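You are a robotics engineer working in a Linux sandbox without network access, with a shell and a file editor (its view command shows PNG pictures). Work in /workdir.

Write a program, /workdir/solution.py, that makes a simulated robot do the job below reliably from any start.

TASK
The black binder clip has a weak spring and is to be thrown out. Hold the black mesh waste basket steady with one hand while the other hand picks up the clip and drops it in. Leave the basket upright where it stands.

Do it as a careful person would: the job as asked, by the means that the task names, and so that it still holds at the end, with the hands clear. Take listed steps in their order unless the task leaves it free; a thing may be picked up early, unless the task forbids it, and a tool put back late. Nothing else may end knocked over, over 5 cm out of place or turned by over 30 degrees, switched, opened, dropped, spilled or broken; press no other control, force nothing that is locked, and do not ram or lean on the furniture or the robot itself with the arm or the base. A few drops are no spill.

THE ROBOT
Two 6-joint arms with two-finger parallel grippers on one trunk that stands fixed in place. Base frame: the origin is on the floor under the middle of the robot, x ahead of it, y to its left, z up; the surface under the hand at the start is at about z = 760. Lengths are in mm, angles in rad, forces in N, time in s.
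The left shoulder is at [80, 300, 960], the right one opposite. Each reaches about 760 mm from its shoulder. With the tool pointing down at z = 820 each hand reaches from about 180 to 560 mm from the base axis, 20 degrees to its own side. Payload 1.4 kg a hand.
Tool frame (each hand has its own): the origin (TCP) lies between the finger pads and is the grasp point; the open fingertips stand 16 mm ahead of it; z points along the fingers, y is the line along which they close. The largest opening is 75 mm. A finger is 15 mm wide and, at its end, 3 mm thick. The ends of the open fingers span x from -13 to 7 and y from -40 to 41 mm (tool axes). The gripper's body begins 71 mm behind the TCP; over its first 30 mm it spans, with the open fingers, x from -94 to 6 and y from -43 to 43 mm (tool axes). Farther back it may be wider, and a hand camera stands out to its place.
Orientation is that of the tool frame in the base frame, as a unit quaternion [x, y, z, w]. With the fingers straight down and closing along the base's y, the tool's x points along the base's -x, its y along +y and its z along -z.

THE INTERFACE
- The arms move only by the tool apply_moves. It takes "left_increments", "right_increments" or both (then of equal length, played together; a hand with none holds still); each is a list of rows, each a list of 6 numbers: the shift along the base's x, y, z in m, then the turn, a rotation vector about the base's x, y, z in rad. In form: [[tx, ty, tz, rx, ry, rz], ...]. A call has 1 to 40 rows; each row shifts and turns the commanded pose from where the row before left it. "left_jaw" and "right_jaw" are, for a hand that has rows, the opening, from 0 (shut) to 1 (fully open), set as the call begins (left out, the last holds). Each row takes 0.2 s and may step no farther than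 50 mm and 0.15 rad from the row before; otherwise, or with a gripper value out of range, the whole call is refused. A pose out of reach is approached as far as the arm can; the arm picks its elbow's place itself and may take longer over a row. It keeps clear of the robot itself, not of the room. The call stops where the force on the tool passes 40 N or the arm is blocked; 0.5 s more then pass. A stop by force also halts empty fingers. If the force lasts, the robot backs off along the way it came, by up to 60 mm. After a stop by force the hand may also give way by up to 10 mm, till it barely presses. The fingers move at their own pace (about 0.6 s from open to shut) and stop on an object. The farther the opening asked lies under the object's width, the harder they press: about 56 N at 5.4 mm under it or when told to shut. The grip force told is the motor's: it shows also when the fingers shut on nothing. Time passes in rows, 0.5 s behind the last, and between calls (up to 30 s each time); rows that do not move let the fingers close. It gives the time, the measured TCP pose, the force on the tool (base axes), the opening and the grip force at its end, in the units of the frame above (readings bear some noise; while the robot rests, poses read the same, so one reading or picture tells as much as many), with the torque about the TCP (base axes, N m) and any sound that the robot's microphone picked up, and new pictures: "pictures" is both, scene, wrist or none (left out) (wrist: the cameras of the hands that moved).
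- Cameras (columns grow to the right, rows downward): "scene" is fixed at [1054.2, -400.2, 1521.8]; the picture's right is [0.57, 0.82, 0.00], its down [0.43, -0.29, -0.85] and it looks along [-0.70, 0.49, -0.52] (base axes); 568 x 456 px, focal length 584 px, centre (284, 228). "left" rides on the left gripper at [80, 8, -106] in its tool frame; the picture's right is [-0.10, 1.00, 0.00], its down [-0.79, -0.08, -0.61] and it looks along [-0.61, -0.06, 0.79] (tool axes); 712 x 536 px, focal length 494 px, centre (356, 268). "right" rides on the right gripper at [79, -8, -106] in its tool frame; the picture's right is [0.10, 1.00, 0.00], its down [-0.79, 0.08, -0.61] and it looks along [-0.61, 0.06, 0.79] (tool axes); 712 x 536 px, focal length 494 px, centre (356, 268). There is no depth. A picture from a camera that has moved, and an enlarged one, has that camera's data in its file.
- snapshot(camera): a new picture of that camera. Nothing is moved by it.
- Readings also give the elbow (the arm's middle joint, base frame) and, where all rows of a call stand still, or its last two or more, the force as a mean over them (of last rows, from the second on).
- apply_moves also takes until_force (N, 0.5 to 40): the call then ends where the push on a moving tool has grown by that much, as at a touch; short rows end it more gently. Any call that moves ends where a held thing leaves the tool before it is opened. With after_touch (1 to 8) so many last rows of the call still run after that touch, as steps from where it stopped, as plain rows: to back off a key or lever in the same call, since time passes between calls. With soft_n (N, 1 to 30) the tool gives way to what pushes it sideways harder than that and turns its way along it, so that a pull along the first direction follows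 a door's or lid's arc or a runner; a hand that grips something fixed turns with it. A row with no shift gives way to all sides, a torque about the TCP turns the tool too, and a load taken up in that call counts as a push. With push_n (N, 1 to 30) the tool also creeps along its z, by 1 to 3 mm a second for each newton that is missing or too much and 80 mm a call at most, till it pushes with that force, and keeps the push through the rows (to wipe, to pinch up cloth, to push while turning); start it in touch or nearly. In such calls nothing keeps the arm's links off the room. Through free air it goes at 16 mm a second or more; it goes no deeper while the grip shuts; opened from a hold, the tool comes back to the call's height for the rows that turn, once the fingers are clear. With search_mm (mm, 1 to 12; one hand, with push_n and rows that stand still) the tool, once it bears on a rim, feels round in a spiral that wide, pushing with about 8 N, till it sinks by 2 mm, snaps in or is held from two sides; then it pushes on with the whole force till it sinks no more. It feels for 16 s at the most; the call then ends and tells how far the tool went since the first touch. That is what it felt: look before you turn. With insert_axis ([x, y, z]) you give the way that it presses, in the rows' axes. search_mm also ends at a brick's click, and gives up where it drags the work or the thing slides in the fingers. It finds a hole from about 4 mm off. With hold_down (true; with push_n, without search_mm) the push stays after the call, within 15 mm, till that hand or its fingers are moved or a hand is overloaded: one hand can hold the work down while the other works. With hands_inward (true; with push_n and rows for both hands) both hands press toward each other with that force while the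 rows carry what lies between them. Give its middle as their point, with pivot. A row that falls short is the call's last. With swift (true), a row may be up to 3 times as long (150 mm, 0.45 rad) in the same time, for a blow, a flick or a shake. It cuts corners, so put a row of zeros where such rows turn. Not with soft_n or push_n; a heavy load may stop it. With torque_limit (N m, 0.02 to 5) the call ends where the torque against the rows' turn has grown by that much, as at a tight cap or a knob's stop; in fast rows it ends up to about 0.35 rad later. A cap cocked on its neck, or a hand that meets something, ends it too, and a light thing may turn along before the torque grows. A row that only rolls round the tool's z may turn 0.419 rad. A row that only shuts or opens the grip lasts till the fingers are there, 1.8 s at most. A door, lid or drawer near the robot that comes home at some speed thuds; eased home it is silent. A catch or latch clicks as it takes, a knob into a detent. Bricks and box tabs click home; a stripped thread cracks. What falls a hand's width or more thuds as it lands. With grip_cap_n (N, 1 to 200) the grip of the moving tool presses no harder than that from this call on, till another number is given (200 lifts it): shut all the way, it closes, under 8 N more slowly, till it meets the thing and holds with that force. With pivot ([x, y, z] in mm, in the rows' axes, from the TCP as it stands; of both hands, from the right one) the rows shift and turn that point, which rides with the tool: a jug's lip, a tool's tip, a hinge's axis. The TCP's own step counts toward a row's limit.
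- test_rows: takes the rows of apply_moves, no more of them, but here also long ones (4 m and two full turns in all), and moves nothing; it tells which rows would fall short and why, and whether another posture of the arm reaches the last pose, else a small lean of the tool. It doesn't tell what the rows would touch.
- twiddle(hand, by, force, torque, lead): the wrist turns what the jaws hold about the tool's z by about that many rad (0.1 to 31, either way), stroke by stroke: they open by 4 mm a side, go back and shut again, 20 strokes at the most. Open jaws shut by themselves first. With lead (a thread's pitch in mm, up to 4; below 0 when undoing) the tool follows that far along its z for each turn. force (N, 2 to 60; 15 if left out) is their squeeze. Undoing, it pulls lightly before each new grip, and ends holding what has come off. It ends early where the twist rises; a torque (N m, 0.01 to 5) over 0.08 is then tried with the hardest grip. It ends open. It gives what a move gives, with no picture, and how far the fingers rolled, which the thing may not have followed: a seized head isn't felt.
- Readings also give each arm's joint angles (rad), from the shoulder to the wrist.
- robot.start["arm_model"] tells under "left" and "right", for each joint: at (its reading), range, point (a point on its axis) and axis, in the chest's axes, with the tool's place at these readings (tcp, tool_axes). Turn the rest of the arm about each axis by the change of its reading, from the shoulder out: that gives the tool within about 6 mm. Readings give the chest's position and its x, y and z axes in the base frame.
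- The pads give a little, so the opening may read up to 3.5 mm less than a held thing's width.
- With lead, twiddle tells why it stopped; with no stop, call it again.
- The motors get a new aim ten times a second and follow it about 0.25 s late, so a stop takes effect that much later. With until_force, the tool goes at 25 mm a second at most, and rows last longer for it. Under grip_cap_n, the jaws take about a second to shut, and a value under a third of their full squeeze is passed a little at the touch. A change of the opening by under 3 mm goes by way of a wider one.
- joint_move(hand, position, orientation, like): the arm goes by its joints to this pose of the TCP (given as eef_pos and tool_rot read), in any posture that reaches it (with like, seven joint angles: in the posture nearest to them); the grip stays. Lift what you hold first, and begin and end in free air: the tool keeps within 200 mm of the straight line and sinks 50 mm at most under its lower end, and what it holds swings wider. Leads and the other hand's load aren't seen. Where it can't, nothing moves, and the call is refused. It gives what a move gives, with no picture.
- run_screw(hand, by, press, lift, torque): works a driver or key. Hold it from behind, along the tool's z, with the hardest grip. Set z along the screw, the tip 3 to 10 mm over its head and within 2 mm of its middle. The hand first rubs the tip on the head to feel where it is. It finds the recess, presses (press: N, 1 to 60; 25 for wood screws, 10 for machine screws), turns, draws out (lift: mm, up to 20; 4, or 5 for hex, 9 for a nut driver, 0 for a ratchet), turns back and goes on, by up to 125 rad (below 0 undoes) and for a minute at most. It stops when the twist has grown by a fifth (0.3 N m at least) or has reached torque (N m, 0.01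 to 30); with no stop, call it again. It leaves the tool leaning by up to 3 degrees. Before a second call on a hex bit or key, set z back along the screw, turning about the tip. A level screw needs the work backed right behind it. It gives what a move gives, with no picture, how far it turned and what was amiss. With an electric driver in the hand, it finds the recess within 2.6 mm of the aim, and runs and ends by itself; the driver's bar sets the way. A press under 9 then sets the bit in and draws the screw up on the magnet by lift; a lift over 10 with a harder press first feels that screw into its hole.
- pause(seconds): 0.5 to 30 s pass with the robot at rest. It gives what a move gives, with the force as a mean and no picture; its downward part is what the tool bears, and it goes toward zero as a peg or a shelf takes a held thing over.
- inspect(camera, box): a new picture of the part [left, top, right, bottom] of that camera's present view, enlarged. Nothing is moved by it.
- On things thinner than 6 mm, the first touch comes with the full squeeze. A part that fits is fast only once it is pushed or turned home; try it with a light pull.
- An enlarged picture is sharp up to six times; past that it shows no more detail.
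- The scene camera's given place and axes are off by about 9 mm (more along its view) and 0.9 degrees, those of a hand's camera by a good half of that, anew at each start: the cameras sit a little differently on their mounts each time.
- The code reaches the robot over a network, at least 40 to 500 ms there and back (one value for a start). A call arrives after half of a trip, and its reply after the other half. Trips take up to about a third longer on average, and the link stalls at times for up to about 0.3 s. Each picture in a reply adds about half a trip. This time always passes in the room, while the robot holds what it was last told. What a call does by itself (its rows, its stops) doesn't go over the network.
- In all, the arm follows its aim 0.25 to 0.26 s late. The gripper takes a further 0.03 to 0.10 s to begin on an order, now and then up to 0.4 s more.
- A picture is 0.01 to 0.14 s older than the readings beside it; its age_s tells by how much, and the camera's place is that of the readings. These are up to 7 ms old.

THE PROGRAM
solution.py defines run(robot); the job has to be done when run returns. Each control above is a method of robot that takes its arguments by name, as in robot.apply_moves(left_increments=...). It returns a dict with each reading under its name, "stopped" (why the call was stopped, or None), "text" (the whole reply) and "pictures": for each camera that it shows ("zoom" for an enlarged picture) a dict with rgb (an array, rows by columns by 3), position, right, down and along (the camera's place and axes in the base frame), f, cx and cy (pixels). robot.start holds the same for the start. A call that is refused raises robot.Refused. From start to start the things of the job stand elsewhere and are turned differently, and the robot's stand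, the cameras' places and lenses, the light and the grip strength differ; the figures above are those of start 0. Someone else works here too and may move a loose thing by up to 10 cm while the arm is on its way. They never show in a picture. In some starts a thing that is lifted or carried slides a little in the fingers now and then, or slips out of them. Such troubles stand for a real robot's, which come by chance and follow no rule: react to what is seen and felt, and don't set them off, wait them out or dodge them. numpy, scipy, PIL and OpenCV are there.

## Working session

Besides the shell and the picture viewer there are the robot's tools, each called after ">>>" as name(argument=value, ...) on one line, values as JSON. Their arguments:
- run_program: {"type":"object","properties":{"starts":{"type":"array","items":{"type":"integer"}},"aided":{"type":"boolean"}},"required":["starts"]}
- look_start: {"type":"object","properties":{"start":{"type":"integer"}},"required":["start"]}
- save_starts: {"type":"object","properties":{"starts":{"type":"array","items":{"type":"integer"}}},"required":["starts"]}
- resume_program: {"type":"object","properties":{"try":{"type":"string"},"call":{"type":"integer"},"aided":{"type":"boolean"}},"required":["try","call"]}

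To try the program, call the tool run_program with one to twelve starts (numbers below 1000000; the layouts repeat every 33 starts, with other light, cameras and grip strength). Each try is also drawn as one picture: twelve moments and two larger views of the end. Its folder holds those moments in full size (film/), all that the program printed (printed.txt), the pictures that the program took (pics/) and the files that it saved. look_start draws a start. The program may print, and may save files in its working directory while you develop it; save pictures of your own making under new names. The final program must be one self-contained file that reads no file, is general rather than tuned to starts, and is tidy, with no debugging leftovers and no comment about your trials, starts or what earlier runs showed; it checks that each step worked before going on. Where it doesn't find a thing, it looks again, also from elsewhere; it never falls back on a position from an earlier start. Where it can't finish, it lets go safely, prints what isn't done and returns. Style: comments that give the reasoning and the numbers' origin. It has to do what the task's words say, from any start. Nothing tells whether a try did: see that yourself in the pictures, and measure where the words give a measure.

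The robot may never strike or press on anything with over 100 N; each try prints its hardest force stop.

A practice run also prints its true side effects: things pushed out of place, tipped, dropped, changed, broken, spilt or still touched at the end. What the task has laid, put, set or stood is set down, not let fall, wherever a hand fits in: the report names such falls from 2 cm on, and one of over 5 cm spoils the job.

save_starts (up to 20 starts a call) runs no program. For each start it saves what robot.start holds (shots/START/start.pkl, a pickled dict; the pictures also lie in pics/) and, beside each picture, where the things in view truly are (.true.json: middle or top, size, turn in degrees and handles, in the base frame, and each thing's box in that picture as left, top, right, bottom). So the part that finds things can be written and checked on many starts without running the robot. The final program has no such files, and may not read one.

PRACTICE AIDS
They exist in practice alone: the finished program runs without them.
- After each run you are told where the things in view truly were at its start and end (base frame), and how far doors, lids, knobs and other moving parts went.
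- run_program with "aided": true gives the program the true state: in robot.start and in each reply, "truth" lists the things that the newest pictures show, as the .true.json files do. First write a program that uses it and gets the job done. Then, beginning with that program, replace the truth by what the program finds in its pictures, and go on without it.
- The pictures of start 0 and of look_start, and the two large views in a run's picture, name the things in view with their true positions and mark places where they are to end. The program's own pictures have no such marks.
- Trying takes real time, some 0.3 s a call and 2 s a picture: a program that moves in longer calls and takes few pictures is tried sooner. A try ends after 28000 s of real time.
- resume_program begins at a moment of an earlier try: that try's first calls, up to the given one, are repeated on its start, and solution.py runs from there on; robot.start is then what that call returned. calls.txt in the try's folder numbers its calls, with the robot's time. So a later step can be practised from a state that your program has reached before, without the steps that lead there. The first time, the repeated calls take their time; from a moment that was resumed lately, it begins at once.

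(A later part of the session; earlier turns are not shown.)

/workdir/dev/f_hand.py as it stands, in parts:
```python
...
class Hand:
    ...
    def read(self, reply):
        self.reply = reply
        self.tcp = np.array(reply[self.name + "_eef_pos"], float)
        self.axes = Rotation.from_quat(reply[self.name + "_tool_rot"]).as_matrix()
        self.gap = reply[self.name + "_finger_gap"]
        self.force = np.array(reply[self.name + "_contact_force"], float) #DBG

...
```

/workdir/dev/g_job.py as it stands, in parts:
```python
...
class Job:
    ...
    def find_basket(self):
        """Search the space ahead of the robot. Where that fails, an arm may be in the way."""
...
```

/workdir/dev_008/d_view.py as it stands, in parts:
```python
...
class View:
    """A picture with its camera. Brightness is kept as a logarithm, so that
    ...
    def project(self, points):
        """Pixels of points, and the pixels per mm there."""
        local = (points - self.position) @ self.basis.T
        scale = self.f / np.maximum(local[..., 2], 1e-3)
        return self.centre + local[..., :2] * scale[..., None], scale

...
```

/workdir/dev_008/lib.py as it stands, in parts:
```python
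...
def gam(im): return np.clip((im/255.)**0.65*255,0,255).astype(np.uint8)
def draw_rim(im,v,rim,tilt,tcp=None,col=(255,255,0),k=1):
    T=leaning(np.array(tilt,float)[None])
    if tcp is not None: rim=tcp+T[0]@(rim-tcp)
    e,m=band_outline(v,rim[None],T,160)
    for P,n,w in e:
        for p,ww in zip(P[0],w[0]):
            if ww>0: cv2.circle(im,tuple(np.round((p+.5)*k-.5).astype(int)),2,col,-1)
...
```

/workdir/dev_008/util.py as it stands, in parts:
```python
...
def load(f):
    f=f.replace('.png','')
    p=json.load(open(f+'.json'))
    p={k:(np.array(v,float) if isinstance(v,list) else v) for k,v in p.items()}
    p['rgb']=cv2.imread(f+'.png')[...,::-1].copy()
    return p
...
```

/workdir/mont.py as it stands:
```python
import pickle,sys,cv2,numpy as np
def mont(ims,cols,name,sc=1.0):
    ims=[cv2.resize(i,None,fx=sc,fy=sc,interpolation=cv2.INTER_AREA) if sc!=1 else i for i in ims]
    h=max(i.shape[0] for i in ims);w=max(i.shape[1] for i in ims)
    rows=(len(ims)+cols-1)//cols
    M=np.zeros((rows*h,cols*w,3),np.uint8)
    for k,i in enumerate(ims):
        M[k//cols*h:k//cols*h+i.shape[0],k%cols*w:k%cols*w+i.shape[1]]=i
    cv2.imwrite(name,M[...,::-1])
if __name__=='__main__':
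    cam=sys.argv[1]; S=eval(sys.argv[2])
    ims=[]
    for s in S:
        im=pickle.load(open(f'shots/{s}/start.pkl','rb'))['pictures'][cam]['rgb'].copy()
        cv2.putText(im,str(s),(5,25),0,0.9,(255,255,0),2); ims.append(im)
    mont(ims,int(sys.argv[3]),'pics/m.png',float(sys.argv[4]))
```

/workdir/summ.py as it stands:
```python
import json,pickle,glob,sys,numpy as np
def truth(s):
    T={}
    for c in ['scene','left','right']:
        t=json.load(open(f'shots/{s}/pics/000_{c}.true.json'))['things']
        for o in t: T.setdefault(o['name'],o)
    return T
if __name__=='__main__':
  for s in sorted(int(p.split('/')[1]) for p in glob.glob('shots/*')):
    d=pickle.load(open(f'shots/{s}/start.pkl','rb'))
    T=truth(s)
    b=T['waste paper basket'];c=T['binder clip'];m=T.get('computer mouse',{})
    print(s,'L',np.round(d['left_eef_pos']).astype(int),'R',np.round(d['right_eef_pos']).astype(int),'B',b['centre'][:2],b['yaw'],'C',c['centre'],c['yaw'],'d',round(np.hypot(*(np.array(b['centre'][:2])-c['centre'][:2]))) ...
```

```bash
cd /workdir && cat dev/d_view.py dev/e1_basket.py dev/e2_clip.py
```

```text
# -------------------------------------------------------------------- vision

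class View:
    """A picture with its camera. Brightness is kept as a logarithm, so that
    contrasts are ratios and do not depend on the light or the exposure."""

    def __init__(self, picture):
        self.position = np.array(picture["position"], float)
        self.basis = np.array([picture[k] for k in ("right", "down", "along")], float)
        self.f = picture["f"]
        self.centre = np.array([picture["cx"], picture["cy"]]) - 0.5
        self.grey = picture["rgb"].astype(np.float32).mean(-1)
        self.open = np.ones(self.grey.shape, np.float32)      # 0 where the own hand is
        self.blurs, self.fields = {}, {}
        self.picture = picture #DBG

    def project(self, points):
        """Pixels of points, and the pixels per mm there."""
        local = (points - self.position) @ self.basis.T
        scale = self.f / np.maximum(local[..., 2], 1e-3)
        return self.centre + local[..., :2] * scale[..., None], scale

    def box(self, point, radius):
        """The part of the picture that shows `radius` mm round a point; a sixth of it at least."""
        pixel, scale = self.project(point)
        size = np.array(self.grey.shape[::-1])
        half = size / 2 * np.clip(2 * radius * scale / size[1], 1 / 6, 1)
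        pixel = np.clip(pixel, half, size - half)
        return [int(edge) for edge in (*(pixel - half), *(pixel + half))]

    def shade(self, blur):
        if blur not in self.blurs:
            self.blurs[blur] = np.log(cv2.GaussianBlur(self.grey, (0, 0), blur) + 8)
        return self.blurs[blur]

    def edges(self, reach):
        """Sharp edges, counted alike however strong, spread over `reach` pixels.

        Two channels point to the brighter side. Two more hold twice that angle,
        so that the two sides of a wire add up instead of cancelling.
        """
        if reach not in self.fields:
            shade = np.log(cv2.GaussianBlur(self.grey, (0, 0), 1.2) + 40)     # 40 mutes dark grain
            dx, dy = (cv2.Sobel(shade, cv2.CV_32F, *order) for order in ((1, 0), (0, 1)))
            thin = cv2.Canny(np.int16(1000 * dx), np.int16(1000 * dy), 200, 200, L2gradient=True) > 0
            # Shadows' borders stay under a slope of 0.25; the clip's outline passes 0.6.
            strength = np.clip((np.hypot(dx, dy) - 0.25) / 0.35, 0, 1) * thin * self.open
            angle = np.arctan2(dy, dx)
            field = np.dstack([strength * f(n * angle) for n in (1, 2) for f in (np.cos, np.sin)])
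            self.fields[reach] = cv2.GaussianBlur(field, (0, 0), reach) * reach * np.sqrt(2 * np.pi)
        return self.fields[reach]

    @staticmethod
    def sample(image, pixels, border=cv2.BORDER_REPLICATE):
        flat = np.clip(pixels, -9, 9999).astype(np.float32).reshape(-1, 2)
        padded = np.resize(flat, (len(flat) // 1024 + 1, 1024, 2))
        values = cv2.remap(image, padded, None, cv2.INTER_LINEAR, borderMode=border)
        channels = image.shape[2:]
        return values.reshape(-1, *channels)[:len(flat)].reshape(pixels.shape[:-1] + channels)

    def sees(self, pixels):
        """1 for pixels inside the picture and not behind the own hand, else 0."""
        return self.sample(self.open, pixels, cv2.BORDER_CONSTANT)

    def contrast(self, pixels, normals, reach):
        """How much brighter it is `reach` pixels along the normals than against them."""
        shade = self.shade(reach / 2)
        return (self.sample(shade, pixels + reach * normals)
                - self.sample(shade, pixels - reach * normals))


def turn_left(vectors):
    """Unit normals of directions in a picture."""
    normals = np.stack([vectors[..., 1], -vectors[..., 0]], -1)
    return normals / (np.linalg.norm(normals, axis=-1, keepdims=True) + 1e-9)


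def climb(score, start, spread, reaches, count=120, rounds=5):
    """Maximise score(candidates, reach) by the cross-entropy method, coarse to fine."""
    random = np.random.default_rng(0)
    best = np.array(start, float)
    shape = np.diag(np.asarray(spread, float) ** 2)
    for reach in reaches:
        for _ in range(rounds):
            tries = random.multivariate_normal(best, shape, count)
            tries[0] = best
            scores = score(tries, reach)
            elite = tries[np.argsort(-scores)[:count // 8]]
            shape = 0.35 * shape + 0.65 * (elite - best).T @ (elite - best) / len(elite)
            best = elite[:5].mean(0)
    return best, score(best[None], reaches[-1])[0]


def peaks(scores, spacing, count):
    """Flat indices of the highest local maxima of a gridded score."""
    top = np.flatnonzero(scores == ndimage.maximum_filter(scores, spacing))
    return top[np.argsort(-scores.ravel()[top])[:count]]


# The outline of a finger's end as its hand's camera sees it: tool x, distance
# outward from the gripping face, tool z. Fitted to pictures of the fingers.
FINGER_OUTLINE = np.array([[-30.5, 0, -20], [-4.4, 0, 16], [6.7, 0, 16], [6.7, 3, 16],
                           [5.6, 7.4, -5], [6.6, 13.3, -25]])


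def finger_score(view, tcp, axes, gap, shifts, reach):
    """How well the fingers' outline fits if the camera sits `shifts` off its given place."""
    total = 0
    for side in (-1, 1):
        corners = (FINGER_OUTLINE + [0, gap / 2, 0]) * [1, side, 1]
        corners = view.project(tcp + (corners - shifts[:, None]) @ axes.T)[0]
        edges = np.diff(corners, axis=1)[:, :, None]
        pixels = corners[:, :-1, None] + edges * np.linspace(0.05, 0.95, 10)[:, None]
        contrast = view.contrast(pixels, side * turn_left(edges), reach)
        # The fingers are dark, but the carpet and the basket can be darker.
        evidence = np.abs(np.tanh(contrast / 0.3).mean(-1) + 0.1) - 0.1
        total = total + evidence @ [2, 1, 0.7, 1.5, 1.5] / 13.4
    return total


def find_camera_shift(sightings):
    """A hand camera's true place less its given one (tool axes), from views of its fingers."""
    def score(shifts, reach):
        fit = np.mean([finger_score(*sighting, shifts, reach) for sighting in sightings], axis=0)
        return fit - 0.01 * ((shifts / 5) ** 2).sum(-1)      # mounts differ by about 5 mm

    steps = np.arange(-14, 15, 2.0)
    shifts = np.stack(grid(steps, steps, steps), -1)
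    starts = shifts[peaks(score(shifts, 5).reshape(3 * [len(steps)]), 3, 3)]
    return max((climb(score, s, [1.5] * 3, (3, 1.5), 80) for s in starts), key=lambda r: r[1])


def mask_hand(view, tcp, axes, gap):
    """Mark the part of a hand camera's view that its own fingers and their slide cover."""
    foot = [[-55, 0, -55], [-55, 32, -55], [7, 32, -55], [7, 0, -55]]
    parts = [(np.vstack([FINGER_OUTLINE, foot]) + [0, gap / 2, 0]) * [1, side, 1] for side in (-1, 1)]
    parts.append(np.stack(grid([-94, -35], [-70, 70], [-55, -70]), -1))
    for part in parts:
        pixels = view.project(tcp + part @ axes.T)[0]
        cv2.fillConvexPoly(view.open, cv2.convexHull(pixels.astype(np.int32)), 0)
    view.open = cv2.erode(view.open, np.ones((7, 7)))
# ---------------------------------------------------------------- the basket

# The solid band that forms the rim, fitted to close pictures of it.
BAND_WIDTH = 6.5
BAND_HEIGHT = 12.5


def leaning(tilts):
    """Rotation matrices for small turns about the base's x and y."""
    return Rotation.from_rotvec(np.pad(tilts, ((0, 0), (0, 1)))).as_matrix()


def band_outline(view, rims, turns, count):
    """The band's two edges as points, outward normals and visible lengths; and its middle line."""
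    ring = level(np.arange(count) * 2 * np.pi / count)
    section = np.stack(grid([RIM_RADIUS, RIM_RADIUS - BAND_WIDTH], [0, -BAND_HEIGHT]), -1)
    corners = ring[:, None] * section[:, :1] + UP * section[:, 1:]
    pixels = view.project(rims[:, None] + corners.reshape(-1, 3) @ turns.transpose(0, 2, 1))[0]
    pixels = pixels.reshape(len(rims), count, 4, 2)
    middle = pixels.mean(2)
    across = (pixels * turn_left(np.roll(middle, -1, 1) - np.roll(middle, 1, 1))[:, :, None]).sum(-1)
    eye = np.einsum("ni,nij->nj", view.position - rims, turns)[:, None]
    edges = []
    for side in (1, -1):
        outermost = (side * across).argmax(-1)
        line = np.take_along_axis(pixels, outermost[..., None, None], 2)[:, :, 0]
        # Seen edge-on, the near and the far arc overlap. A line of sight cuts
        # the ring's cylinder twice; the edge shows if the other cut misses the band.
        sight = corners[np.arange(count), outermost] - eye
        power = (eye[..., :2] ** 2).sum(-1) - (RIM_RADIUS - BAND_WIDTH / 2) ** 2
        other_cut = power / (sight[..., :2] ** 2).sum(-1)
        height = eye[..., 2] + other_cut * sight[..., 2]
        clear = np.abs(height + BAND_HEIGHT / 2) > BAND_HEIGHT / 2 - 1
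        steps = np.roll(line, -1, 1) - line
        points = line + steps / 2
        lengths = np.minimum(np.linalg.norm(steps, axis=-1), 60) * clear * view.sees(points)
        edges.append((points, side * turn_left(steps), lengths))
    return edges, middle


def rim_score(view, rims, turns, reach, count):
    """Evidence for a rim: a plain band between two unbroken edges.

    Contrast is averaged along short arcs before its sign is dropped, which
    cancels the mesh's own texture and allows a lighter or darker background.
    """
    edges, middle = band_outline(view, rims, turns, count)
    shade = view.sample(view.shade(1.0), middle)
    rough = np.tanh(np.abs(shade - np.roll(shade, 1, 1)) / 0.25) + 2 * np.maximum(0, shade - np.log(120))
    evidence, length = 0, 100.0            # a short piece of outline proves little
    for points, normals, lengths in edges:
        contrast = np.tanh(view.contrast(points, normals, reach) / 0.3) * lengths
        arcs = contrast.reshape(len(rims), -1, 4).sum(-1)
        evidence = evidence + np.abs(arcs).sum(-1) - 0.5 * (rough * lengths).sum(-1)
        length = length + lengths.sum(-1)
    return evidence / length


def find_basket(view, centre, radius):
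    """The middle of the basket's mouth near `centre` and the fit's quality, from the scene camera."""
    def score(places, reach):
        rims = places + UP * RIM_Z
        # The floor of the basket is a solid black disc, though an arm may hide most of it.
        floor = view.project(rims[:, None] - UP * (BASKET_HEIGHT - 10)
                             + 0.7 * FOOT_RADIUS * level(np.arange(12) * np.pi / 6))[0]
        darkest = np.percentile(view.sample(view.shade(2.0), floor) * view.sees(floor), 25, axis=-1)
        return (rim_score(view, rims, leaning(0 * rims[:, :2]), reach, 96)
                - 0.5 * np.maximum(0, darkest - np.log(70)) - 0.015 * (places[:, 2] / 12) ** 2)

    steps = np.arange(-radius, radius + 1, 5.0)
    places = np.stack(grid(centre[0] + steps, centre[1] + steps, [0]), -1)
    scores = np.array([score(row, 2) for row in np.split(places, len(steps))])
    starts = places[peaks(scores, 7, 6)]
    place, quality = max((climb(score, s, [3, 3, 6], (2, 1.2), 64) for s in starts),
                         key=lambda r: r[1])
    return place + UP * RIM_Z, quality


def fit_rim(sightings, rim):
    """Where the rim is for a hand whose camera took these (view, TCP) pairs, near the guess `rim`.

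    The hand leans up to 6 degrees off its readings, so the rim seems to lean
    about the TCP; that lean is fitted too. The guess is good to about 15 mm.
    """
    def score(values, reach):
        turns = leaning(values[:, 3:])
        rims = rim + values[:, :3]
        fits = [rim_score(view, tcp + np.einsum("nij,nj->ni", turns, rims - tcp), turns, reach, 128)
                for view, tcp in sightings]
        return np.mean(fits, 0) - 0.004 * ((values / [15, 15, 8, 0.05, 0.05]) ** 2).sum(-1)

    xs, zs = np.arange(-30, 31, 6.0), np.arange(-12, 13, 6.0)
    values = np.stack(grid(xs, xs, zs, [0], [0]), -1)
    starts = values[peaks(score(values, 10).reshape(len(xs), len(xs), -1), 3, 4)]
    best, quality = max((climb(score, s, [5, 5, 4, 0.03, 0.03], (10, 6, 4, 2), 64, 6) for s in starts),
                        key=lambda r: r[1])
    INFO['lean'] = best[3:] #DBG
    return rim + best[:3], quality
# ------------------------------------------------------------------ the clip

# The clip's black body is sheet steel, 32 mm wide along its own x. Its section
# (y toward the wire handles) is a wedge between two flat leaves; fitted to
# enlarged pictures. Each sheet joins two corners.
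CLIP_WIDTH = 32.0
CLIP_CORNERS = np.array([[-10, -7.1], [-8.3, 8.2], [-2.4, -8], [7.1, 6.7], [11.7, -1.3]])
CLIP_SHEETS = np.array([[0, 1], [0, 2], [1, 3], [0, 4], [1, 4]])

# The two wire handles lie one on the other: a loop that sticks out of the mouth.
CLIP_HANDLE = np.array([[-5.3, 16, -1.9], [-5.6, 36, -4.7], [-3, 39.7, -5.3],
                        [3, 39.7, -5.3], [5.6, 36, -4.7], [5.3, 16, -1.9]])

# The ways it can lie (flat, upside down, on its back, on one end): the turn from its own
# axes, the height of its middle, and its width along x, where it is pinched.
RESTS = [(np.eye(3), 8.0, 32.0),
         (Rotation.from_euler("xy", [6, 180], degrees=True).as_matrix(), 7.5, 32.0),
         (Rotation.from_euler("x", 96, degrees=True).as_matrix(), 9.0, 32.0),
         (Rotation.from_euler("y", 90, degrees=True).as_matrix(), 16.0, 16.0)]


# A sighting: the point on the desk under the body, its yaw, its rest and the fit's quality.
Clip = namedtuple("Clip", "spot yaw rest quality")
ANY_YAW = np.arange(24) * np.pi / 12


def pieces(lines):
    """Middles and spans of pieces, about 4 mm long, of straight lines."""
    marks = [np.linspace(first, last, int(np.linalg.norm(last - first) / 4) + 2) for first, last in lines]
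    return np.vstack([(m[1:] + m[:-1]) / 2 for m in marks]), np.vstack([np.diff(m, axis=0) for m in marks])


CLIP_ENDS = [np.insert(CLIP_CORNERS, 0, side * CLIP_WIDTH / 2, axis=1) for side in (-1, 1)]
CLIP_EDGES = pieces([*zip(*CLIP_ENDS), *CLIP_ENDS[0][CLIP_SHEETS], *CLIP_ENDS[1][CLIP_SHEETS]])
CLIP_WIRES = pieces(zip(CLIP_HANDLE, CLIP_HANDLE[1:]))


def meets_clip(eye, sights):
    """Whether lines of sight from `eye` (the clip's own axes) pass through one of its sheets."""
    x, y, z = np.moveaxis(sights, -1, 0)
    hit = False
    for first, last in CLIP_CORNERS[CLIP_SHEETS]:
        (dy, dz), (oy, oz) = last - first, np.moveaxis(first - eye[..., 1:], -1, 0)
        slant = y * dz - z * dy + 1e-9
        share, reach = (oy * z - oz * y) / slant, (oy * dz - oz * dy) / slant
        hit = hit | ((np.abs(share - 0.5) <= 0.5) & (np.abs(eye[..., 0] + reach * x) <= CLIP_WIDTH / 2))
    return hit


def clip_outline(view, poses, rest):
    """Pixels, normals and visible lengths of the body's outline, then of the wires.

    A pose is the point on the desk under the body, its yaw and the camera's lean.
    """
    turn, height, _ = RESTS[rest]
    yaw = Rotation.from_rotvec(poses[:, 3:4] * UP).as_matrix()
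    to_base = (leaning(poses[:, 4:6]) @ yaw @ turn).transpose(0, 2, 1)
    middle = poses[:, None, :3] + UP * height
    eye = (view.position - middle) @ to_base.transpose(0, 2, 1)
    for points, spans in (CLIP_EDGES, CLIP_WIRES):
        sights = points - eye
        aside = np.cross(unit(sights), spans)
        lengths = np.linalg.norm(aside, axis=-1) + 1e-9
        aside /= lengths[..., None]
        left, right = meets_clip(eye, sights - aside), meets_clip(eye, sights + aside)
        # An edge is on the outline where steel lies on just one side of it.
        lengths *= left ^ right if points is CLIP_EDGES[0] else ~(left | right)
        pixels = view.project(middle + points @ to_base)[0]
        along = view.project(middle + (points + 0.1 * spans) @ to_base)[0] - pixels
        yield pixels, turn_left(along) * np.where(left, -1, 1)[..., None], lengths


def clip_score(view, poses, rest, reach):
    """The share of the clip's outline, light outside and dark inside, and of its wires that shows."""
    (pixels, normals, lengths), (wires, across, wire_lengths) = clip_outline(view, poses, rest)
    field = view.edges(reach)
    body = (view.sample(field, pixels, cv2.BORDER_CONSTANT)[..., :2] * normals).sum(-1)
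    x, y = np.moveaxis(across, -1, 0)
    doubled = view.sample(field, wires, cv2.BORDER_CONSTANT)
    wire = doubled[..., 2] * (x * x - y * y) + doubled[..., 3] * 2 * x * y
    evidence = (np.tanh(1.5 * body) * lengths).sum(-1) + 0.4 * (np.tanh(1.5 * wire) * wire_lengths).sum(-1)
    return evidence / (lengths.sum(-1) + 0.4 * wire_lengths.sum(-1))


def dark_spots(view, centre, radius, count):
    """Places on the desk near `centre` that show a clip-sized dark patch in light surroundings."""
    steps = np.arange(-radius, radius + 1, 4.0)
    offsets = np.stack(grid(steps, steps, [0]), -1)
    spots = np.append(centre[:2], DESK_Z) + offsets
    pixels, scale = view.project(spots + UP * 8)
    ring = level(np.arange(16) * np.pi / 8)[:, :2] * scale[:, None, None]
    shade = view.shade(1.0)
    inside = view.sample(shade, pixels[:, None] + 5 * ring).mean(-1)
    outside = np.percentile(view.sample(shade, pixels[:, None] + 26 * ring), 30, axis=-1)
    scores = (outside - inside) * view.sees(pixels) * (scale < 12)
    scores *= np.linalg.norm(offsets, axis=1) < radius
    scores = ndimage.gaussian_filter(scores.reshape(len(steps), -1), 1.0)
    return [spots[k] for k in peaks(scores, 9, count) if scores.flat[k] > 0.25]


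def fit_clip(view, spot, doubt, yaws, rest):
    """The best fit within about `doubt` mm of `spot`, near one of these yaws."""
    scale = view.project(spot)[1]
    reaches = [max(round(mm * scale), 1.5) for mm in (2, 1, 0.5)]
    ray = unit(spot + UP * 8 - view.position)
    frame = np.array([unit(np.cross(ray, UP)), unit(np.cross(np.cross(ray, UP), ray)), ray])

    def score(values, reach):           # places count across and along the line of sight
        poses = np.column_stack([spot + values[:, :3] @ frame, values[:, 3:]])
        turned = np.abs(values[:, 3:4] - yaws).min(-1)
        prior = (((values[:, :3] / doubt) ** 2).sum(-1) + ((poses[:, 2] - DESK_Z) / 10) ** 2
                 + (turned / 0.12) ** 2 + ((values[:, 4:] / 0.05) ** 2).sum(-1))
        return clip_score(view, poses, rest, reach) - 0.006 * prior

    # With the yaw known, there is time for a wider search.
    span, depths = (doubt, [0]) if len(yaws) > 1 else (2.5 * doubt, [-doubt, 0, doubt])
    across = np.arange(-span, span + 1, 3.0)
    values = np.stack(grid(across, across, depths, yaws, [0], [0]), -1)
    scores = score(values, reaches[0]).reshape(len(across), len(across), len(depths), -1)
    best, quality = max((climb(score, start, [2, 2, 0.7 * doubt, 0.1, 0.03, 0.03], reaches, 64, 6)
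                         for start in values[peaks(scores, 3, 3)]), key=lambda r: r[1])
    INFO['clip lean'] = best[4:] #DBG
    return Clip(spot + best[:3] @ frame, best[3], rest, quality)
```

```bash
cd /workdir && cut -c1-200 runs/013_start116/log.txt | head -70; cat lg.sh sm.sh
```

```text
  TRUE waste paper basket [513.0, -244.0, 908.0] -135.0 0
  TRUE binder clip [590.0, 32.0, 771.0] -135.0 1
basket [ 515.8 -213.2 1049.3] 0.42
spot None 0.81 #0 [586.4  56.2 761.3] yaw 224 rest 0 q 0.66
  t=13.8 r n=17 d=[194.9  39.2 234.9] jaw=1.0 -> [ 482.4 -337.1 1120.5] lag [ 2.8  1.1 -1.2] gap 74.9 F [-5.6 -0.7 -3.8]  
basket again [-0.6 -0.3 -0.1] 0.41
  t=16.2 r n=1 d=[0. 0. 0.] res=wrist -> [ 482.5 -337.  1120.6] lag [ 2.7  1.  -1.3] gap 74.9 F [-4.4 -0.3 -3. ]  
right shift [ 1.  -1.5 -0.1]
rim [ 502.9 -235.8 1055.9] [-12.9 -22.5   6.5] 0.63 [-2.6  6.2]
  t=19.4 r n=6 d=[-10.2 -21.5 -34.7]  -> [ 476.9 -355.8 1081.6] lag [-1.9 -1.7  3. ] gap 74.9 F [5.2 0.8 2.5]  
basket again [-0.5 -0.1  0. ] 0.39
  t=21.7 r n=1 d=[0. 0. 0.] res=wrist -> [ 476.8 -355.9 1081.6] lag [-1.8 -1.6  3. ] gap 74.9 F [3.9 0.1 2.5]  
right shift [ 1.2 -1.3 -0.8]
rim [ 504.7 -240.3 1046.8] [ 1.8 -4.5 -9.1] 0.44 [-2.7  3.8]
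  t=26.5 r n=8 d=[ -2.7  -7.1 -44.8]  -> [ 473.7 -363.  1036. ] lag [-1.4 -1.6  3.8] gap 74.9 F [ 4.  -0.3  1.9]  
basket again [ -3.5 -27.9 -21.2] 0.42
  t=28.9 r n=3 d=[0. 0. 0.] jaw=1.0 -> [ 473.6 -363.1 1036. ] lag [-1.3 -1.5  3.8] gap 74.9 F [ 4.6 -0.1  1.4]  
  t=31.3 r n=8 d=[ 0.   0.  62.2]  -> [ 472.2 -363.3 1102.8] lag [ 0.1 -1.3 -0.9] gap 74.9 F [-4.1  1.7 -3.1]  
  t=33.7 r n=5 d=[ 9.4  0.7 -3.8] jaw=1.0 -> [ 481.4 -363.  1098.8] lag [ 0.3 -0.9 -0.6] gap 74.9 F [-0.4  0.  -0.9]  
basket again [ 2.9 27.9 21.4] 0.42
  t=36.0 r n=3 d=[0. 0. 0.] jaw=1.0 -> [ 481.4 -363.3 1098.7] lag [ 0.3 -0.6 -0.5] gap 74.9 F [-3.4  1.1 -2.2]  
  t=37.8 r n=5 d=[ 0.   0.  20.8]  -> [ 481.2 -364.  1119.7] lag [ 0.5  0.1 -0.7] gap 74.9 F [-7.6  1.1 -7.1]  
  t=40.3 r n=5 d=[ 2.9 27.9  0.5] jaw=1.0 -> [ 484.7 -337.2 1117.2] lag [-0.1  1.2  2.3] gap 74.9 F [ 7.  -1.1  5. ]  
basket again [0.3 0.3 0.4] 0.40
  t=42.3 r n=1 d=[0. 0. 0.] res=wrist -> [ 484.7 -337.  1117.1] lag [-0.1  1.   2.4] gap 74.9 F [ 3.6 -1.   2.4]  
rim [ 504.  -237.1 1054.4] [-11.1 -23.8   4.9] 0.65 [-2.5  5.8]
  t=45.1 r n=6 d=[-11.3 -22.8 -32.7]  -> [ 474.  -358.2 1083.8] lag [-0.7 -0.6  3. ] gap 74.9 F [3.7 0.4 4.1]  
basket again [0.2 0.2 0.3] 0.39
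  t=47.0 r n=1 d=[0. 0. 0.] res=wrist -> [ 474.  -358.3 1083.7] lag [-0.7 -0.5  3.1] gap 74.9 F [ 3.3 -1.   2.9]  
rim [ 524.7 -249.5 1036.7] [ 20.7 -12.4 -17.7] 0.45 [0.1 4. ]
  t=51.2 r n=10 d=[ 20.1 -13.9 -57. ]  -> [ 493.4 -371.8 1034.7] lag [ 0.  -0.9 -4.9] gap 74.9 F [-0.1  0.3  1.8]  
  t=52.4 r n=2 d=[ 0.4 -0.2 -8. ]  -> [ 493.1 -371.6 1023.3] lag [ 0.7 -1.4 -1.5] gap 74.9 F [1.6 0.3 2.3]  
basket again [ -2.6 -28.1 -21.4] 0.41
  t=55.0 r n=3 d=[0. 0. 0.] jaw=1.0 -> [ 493.  -371.7 1023.2] lag [ 0.8 -1.3 -1.4] gap 74.9 F [1.4 1.3 1.9]  
  t=57.6 r n=9 d=[ 0.   0.  74.9]  -> [ 493.2 -372.1 1097. ] lag [ 0.6 -0.9 -0.2] gap 74.9 F [-8.5  0.4 -6.7]  
  t=60.0 r n=5 d=[-11.8   8.8   1.4] jaw=1.0 -> [ 480.8 -365.9 1098.5] lag [ 1.1  1.8 -0.4] gap 74.9 F [-5.1 -0.8 -3.4]  
basket again [ 1.1 -4.8 -5.8] 0.48
  t=61.9 r n=1 d=[0. 0. 0.] res=wrist -> [ 480.9 -365.8 1098.6] lag [ 1.   1.7 -0.5] gap 74.9 F [-4.3 -0.4 -2.7]  
rim [ 527.2 -247.6 1029.1] [14.6 -6.2  1. ] 0.56 [1.  2.7]
  t=64.7 r n=6 d=[ 15.7  -4.5 -39.5]  -> [ 496.7 -369.2 1063.8] lag [ 0.9  0.5 -5.2] gap 74.9 F [0.5 1.4 2.5]  
basket again [-2.6  9.7 14.2] 0.36
  t=66.8 r n=1 d=[0. 0. 0.] res=wrist -> [ 496.7 -369.2 1063.7] lag [ 0.9  0.5 -5.1] gap 74.9 F [-0.2  0.1  1.6]  
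rim [ 515.7 -243.9 1039.3] [-11.5   3.7  10.2] 0.53 [0.1 3.8]
  t=71.2 r n=7 d=[-11.6   2.6 -34.4]  -> [ 485.9 -367.5 1019.8] lag [0.  1.4 4.4] gap 74.9 F [ 4.9 -0.5  1.8]  
basket again [-2.8  8.5 11.7] 0.37
  t=73.2 r n=1 d=[0. 0. 0.] res=wrist -> [ 485.9 -367.5 1019.8] lag [0.  1.4 4.4] gap 74.9 F [ 3.8 -0.7  2.2]  
rim [ 513.3 -243.9 1041.4] [-2.4 -0.1  2.1] 0.41 [0.4 4.6]
hold miss [0. 0. 0.]
  t=81.5 r n=3 d=[0. 0. 0.] p_n=15 jaw=0.0 -> [ 485.8 -362.2 1021. ] lag [ 0.1 -3.9  3.2] gap 5.6 F [-0.7  0.9  0.4]  
  t=83.1 r n=4 d=[ 0.  0. -9.]  -> [ 485.4 -362.6 1019.3] lag [ 0.5 -3.5 -4.1] gap 5.6 F [ 2.5 -0.6  5.7]  
grasp [ 0. 30.  0.] room 134 height 51 spare 35 cost 0.4
  t=87.7 l n=15 d=[ 127.7 -180.1  -13.6] jaw=0.72 -> [523.4 120.7 874.7] lag [ 2.3 -1.9 -3.7] gap 54.1 F [-6.9  3.1 -0.8]  
  t=88.7 l n=1 d=[0. 0. 0.] res=wrist -> [523.5 120.6 874.9] lag [ 2.2 -1.8 -3.9] gap 54.1 F [-5.   2.1 -0.1]  
left shift [ 5.5  5.7 -2.6]
  TRUE waste paper basket [516.0, -245.0, 908.0] -138.0 0
  TRUE computer mouse [620.0, -105.0, 784.0] -122.0 0
follow [ -7.7 -15.3   9.6] #8 [578.8  40.9 770.9] yaw 223 rest 0 q 0.75
grasp [ 0. 30.  0.] room 117 height 51 spare 35 cost 0.3
  t=92.6 l n=9 d=[ 51.5 -75.7 -50.8] jaw=0.72 -> [578.2  43.7 824.8] lag [-1.  -0.6 -4.6] gap 54.1 F [-10.6   6.2  -0.3]  
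  t=93.6 l n=1 d=[0. 0. 0.] res=wrist -> [578.3  43.7 825. ] lag [-1.1 -0.6 -4.8] gap 54.1 F [-7.5  3.6 -0.6]  
left shift [ 5.3  5.7 -2.3]
follow [-1.  -3.4 -2.4] #9 [577.8  37.5 768.6] yaw 223 rest 0 q 0.75
  t=96.6 l n=7 d=[ -4.3  -2.2 -38.2]  -> [573.3  42.2 787.4] lag [-0.4 -1.3 -5.4] gap 54.1 F [-4.1  3.   1.3]  
  t=97.6 l n=1 d=[0. 0. 0.] res=wrist -> [573.3  42.1 787.4] lag [-0.4 -1.2 -5.4] gap 54.1 F [-4.1  3.   0.9]  
follow [-1.3 -0.2 -1.9] #10 [576.5  37.3 766.7] yaw 225 rest 0 q 0.61
grasp miss across 1.0 along 0.3 height 2.3
  t=99.8 l n=3 d=[0. 0. 0.] p_n=200 jaw=0.0 -> [574.7  41.3 788.4] lag [-1.8 -0.4 -6.4] gap 30.7 F [ 0.5 -0.1  1.8]  
  t=102.8 l n=11 d=[-28.5  31.   95.5]  -> [544.   69.5 870.3] lag [0.4 2.4 7.1] gap 30.7 F [ 5.6 -3.9 -0.2]  
  t=104.2 l n=3 d=[0. 0. 0.] p_n=200 jaw=0.0 -> [544.   69.6 870.3] lag [0.4 2.3 7.1] gap 30.7 F [ 5.8 -2.5 -0.3]  
drop [-40.  40.  40.] room 41 cost 3.9
#!/bin/bash
# compact log view: lg.sh runprefix
for d in /workdir/runs/$1*; do echo "== $d"; grep -v '^  t=' $d/log.txt | grep -v 'shift\|basket again \[ *-\?[0-3]\.' | cut -c1-130; grep -h '^  t=' $d/log.txt | grep -i 'reach\|heard\|stop\|force\|left the\|block' | sed 's/lag.*F \[[^]]*\]//' | cut -c1-220; done
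#!/bin/bash
# one compact block per run
for d in /workdir/runs/$1*; do echo "== $(basename $d)"; grep -h 'TRUE binder\|follow\|grasp miss\|spot\|guard\|hold miss\|drop' $d/log.txt | sed 's/rest 0//; s/TRUE binder clip/TRUE/' | cut -c1-90 | paste -sd'|' | sed 's/  */ /g'; grep -h '^  t=' $d/log.txt | grep -i 'reach\|heard\|stop\|force\|left the\|block' | sed 's/lag.*F \[[^]]*\]//' | cut -c1-220; done
```

View /workdir/runs/013_start116/fits.png

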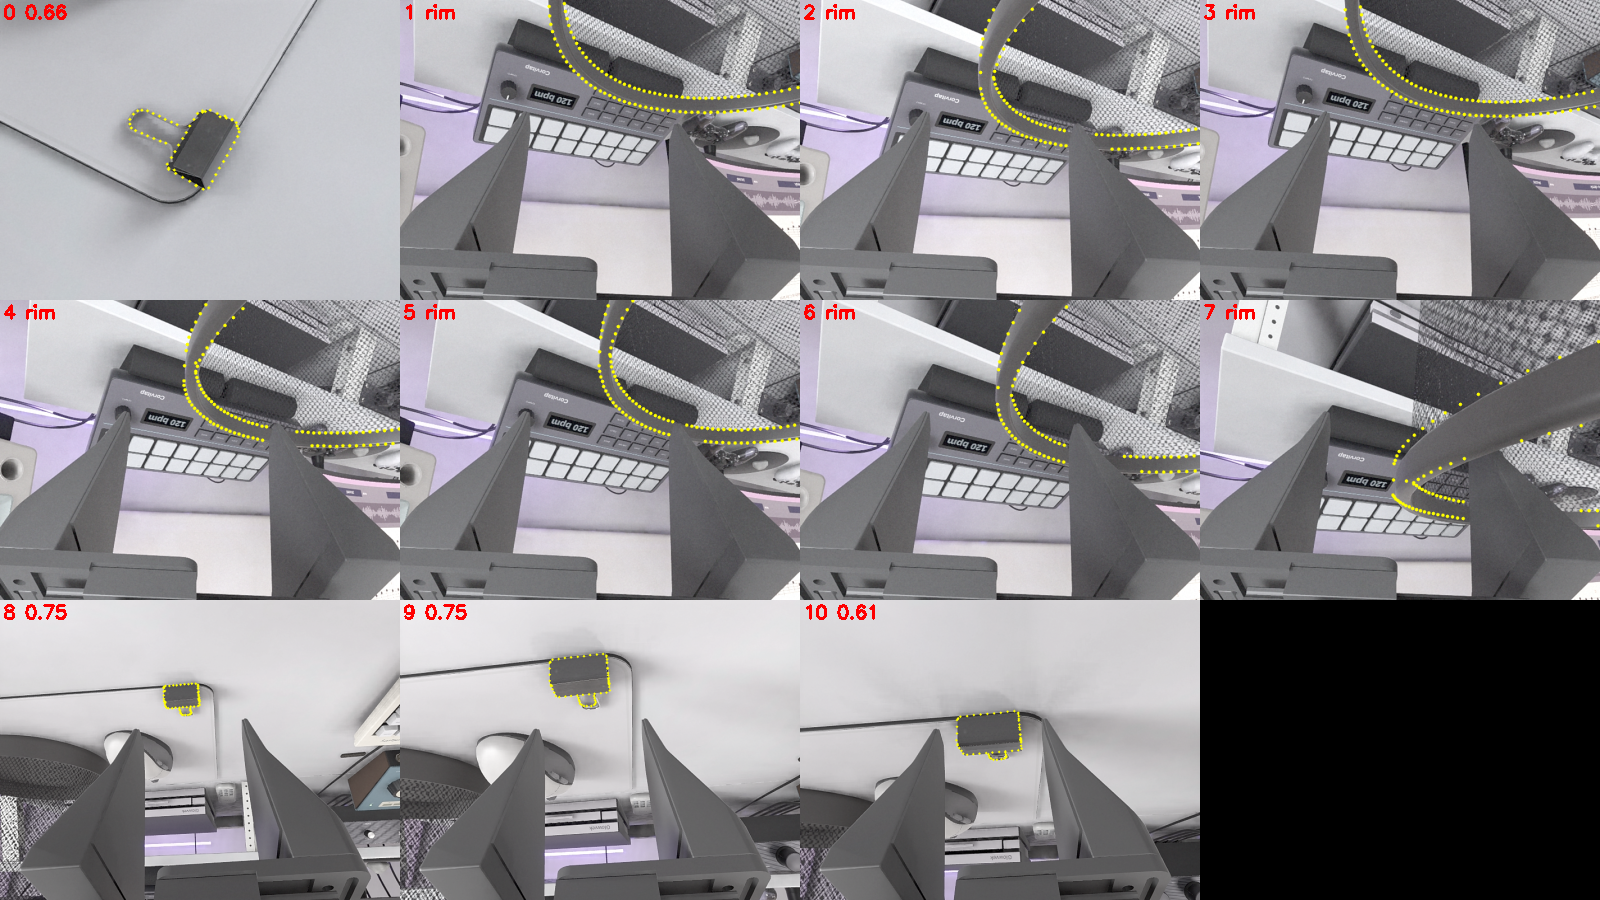

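```bash
cd /workdir && ls runs/013_start116 runs/013_start116/pics | head -80; cat dev/lib.py; grep -h "basket again" runs/01[0-3]*/log.txt | awk '{print}' | sed 's/basket again//' | tr -d '[]' | awk '{d=sqrt($1*$1+$2*$2); if (d>4) print $0, d}'; grep -h "basket again" runs/01[0-3]*/log.txt | wc -l
```

```text
runs/013_start116:
calls.txt
film
film.png
fits.png
log.txt
pics
printed.txt
solution.py
views.pkl

runs/013_start116/pics:
000_left.json
000_left.png
000_right.json
000_right.png
000_scene.json
000_scene.png
001_scene.json
001_scene.png
002_scene.json
002_scene.png
003_zoom.json
003_zoom.png
006_scene.json
006_scene.png
007_right.json
007_right.png
010_scene.json
010_scene.png
011_right.json
011_right.png
014_scene.json
014_scene.png
019_scene.json
019_scene.png
024_scene.json
024_scene.png
025_right.json
025_right.png
027_scene.json
027_scene.png
028_right.json
028_right.png
032_scene.json
032_scene.png
037_scene.json
037_scene.png
038_right.json
038_right.png
040_scene.json
040_scene.png
041_right.json
041_right.png
044_scene.json
044_scene.png
045_right.json
045_right.png
051_left.json
051_left.png
053_left.json
053_left.png
056_left.json
056_left.png
import sys,pickle,time,glob,os; sys.path[:0]=['.','dev']
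for f in ['a_head','b_arm','c_poses','d_view','e1_basket','e2_clip']:
    if os.path.exists(f'dev/{f}.py'): exec(open(f'dev/{f}.py').read())
INFO={}
def log(*a): print(*a)
from summ import truth
from mont import mont
np.set_printoptions(precision=1,suppress=True,linewidth=170)
def start(s): return pickle.load(open(f'shots/{s}/start.pkl','rb'))
def data(r): return {d['tag']:d for d in pickle.load(open(f'runs/{r}/data.pkl','rb'))}
def gam(im): return np.clip((im/255.)**0.65*255,0,255).astype(np.uint8)
def draw_rim(im,v,rim,tilt,tcp=None,col=(255,255,0),k=1):
    T=leaning(np.array(tilt,float)[None])
    if tcp is not None: rim=tcp+T[0]@(rim-tcp)
    e,m=band_outline(v,rim[None],T,160)
    for P,n,w in e:
        for p,ww in zip(P[0],w[0]):
            if ww>0: cv2.circle(im,tuple(np.round((p+.5)*k-.5).astype(int)),2,col,-1)
def draw_clip(im,v,pose,rest,col=(255,255,0),k=1):
    P,n,w=clip_outline(v,pose[None],rest)
    for p,ww in zip(P[0],w[0]):
        if ww>0: cv2.circle(im,tuple(np.round((p+.5)*k-.5).astype(int)),1,col,-1)
def crop_clip(v,pose,rest,txt='',half=32,size=300):
    u,s=v.project(pose[:3]+UP*8); h=max(int(half*s),8); k=size/(2*h)
    im=cv2.resize(cv2.getRectSubPix(gam(v.picture['rgb']),(2*h,2*h),tuple(map(float,u))),(size,size))
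    for P,n,w in clip_outline(v,pose[None],rest):
      for p,nn,ww in zip(P[0],n[0],w[0]):
        a=(p-u)*k+size/2-.5
        if ww>0: cv2.circle(im,tuple(np.round(a).astype(int)),2,(255,255,0),-1); cv2.line(im,tuple(np.round(a).astype(int)),tuple(np.round(a+6*nn).astype(int)),(0,255,0))
    cv2.putText(im,txt,(3,16),0,.55,(255,0,0),2); return im
def handview(d,name,shift,key=None):
    v=View(d['pics'][key or name]); v.position=v.position+d['axes']@shift; mask_hand(v,d['tcp'],d['axes'],d['gap']); return v
def shift_of(D,name,tags):
    return find_camera_shift([(View(D[t]['pics'][name]),D[t]['tcp'],D[t]['axes'],D[t]['gap']) for t in tags])
  10.    7.5 -14.3 0.24 12.5
  5.   3.6 -7.  0.23 6.16117
  6.2  4.4 -8.2 0.31 7.60263
  -3.5 -27.9 -21.2 0.42 28.1187
  2.9 27.9 21.4 0.42 28.0503
  -2.6 -28.1 -21.4 0.41 28.22
  1.1 -4.8 -5.8 0.48 4.92443
 -2.6  9.7 14.2 0.36 10.0424
 -2.8  8.5 11.7 0.37 8.9493
  -2.8 -10.4  -8.8 0.41 10.7703
 3.9 8.5 6.3 0.35 9.35201
 -2.4 -9.4 -7.5 0.38 9.70155
85
```

```bash
cd /workdir && cat > dev/t20.py <<'EOF'
exec(open('dev/lib.py').read())
import json
from PIL import Image
def pic(path):
    j=json.load(open(path+'.json')); 
    return j, np.array(Image.open(path+'.png').convert('RGB'))
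j,im=pic('runs/013_start116/pics/001_scene'); print(j)
EOF
python3 dev/t20.py
```

```text
{'position': [617.7, 426.2, 1756.1], 'right': [-0.9387, 0.3447, 0.0], 'down': [0.2627, 0.7155, -0.6473], 'along': [-0.2231, -0.6077, -0.7622], 'f': 496.2, 'cx': 284.0, 'cy': 228.0, 'age_s': 0.042}
```

```bash
cd /workdir && cat > dev/t20.py <<'EOF'
exec(open('dev/lib.py').read())
import json
from PIL import Image
def pic(path):
    j=json.load(open(path+'.json')); j['rgb']=np.array(Image.open(path+'.png').convert('RGB')); return j
ims=[]
rim=None
for n in '001','010','014','032':
    p=pic(f'runs/013_start116/pics/{n}_scene'); v=View(p)
    r,q=find_basket(v,[500,0] if rim is None else rim,400 if rim is None else 130)
    if rim is None: rim=r
    print(n,r,q)
    k=4; u,_=v.project(rim); x0,y0=int(u[0])-110,int(u[1])-90
    im=cv2.resize(gam(p['rgb']),None,fx=k,fy=k,interpolation=cv2.INTER_CUBIC)
    draw_rim(im,v,r,[0,0],k=k)
    ims.append(im[max(0,y0)*k:(max(0,y0)+180)*k,x0*k:(x0+220)*k])
cv2.imwrite('pics/t20.png',np.vstack([np.hstack(ims[:2]),np.hstack(ims[2:])])[...,::-1])
EOF
python3 dev/t20.py
```

```text
001 [ 515.8 -213.2 1049.3] 0.4231576270328244
010 [ 515.3 -213.4 1049.4] 0.38894166813462705
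014 [ 512.3 -241.2 1028.2] 0.418119985479692
032 [ 512.5 -241.6 1028. ] 0.4114339254497372
```

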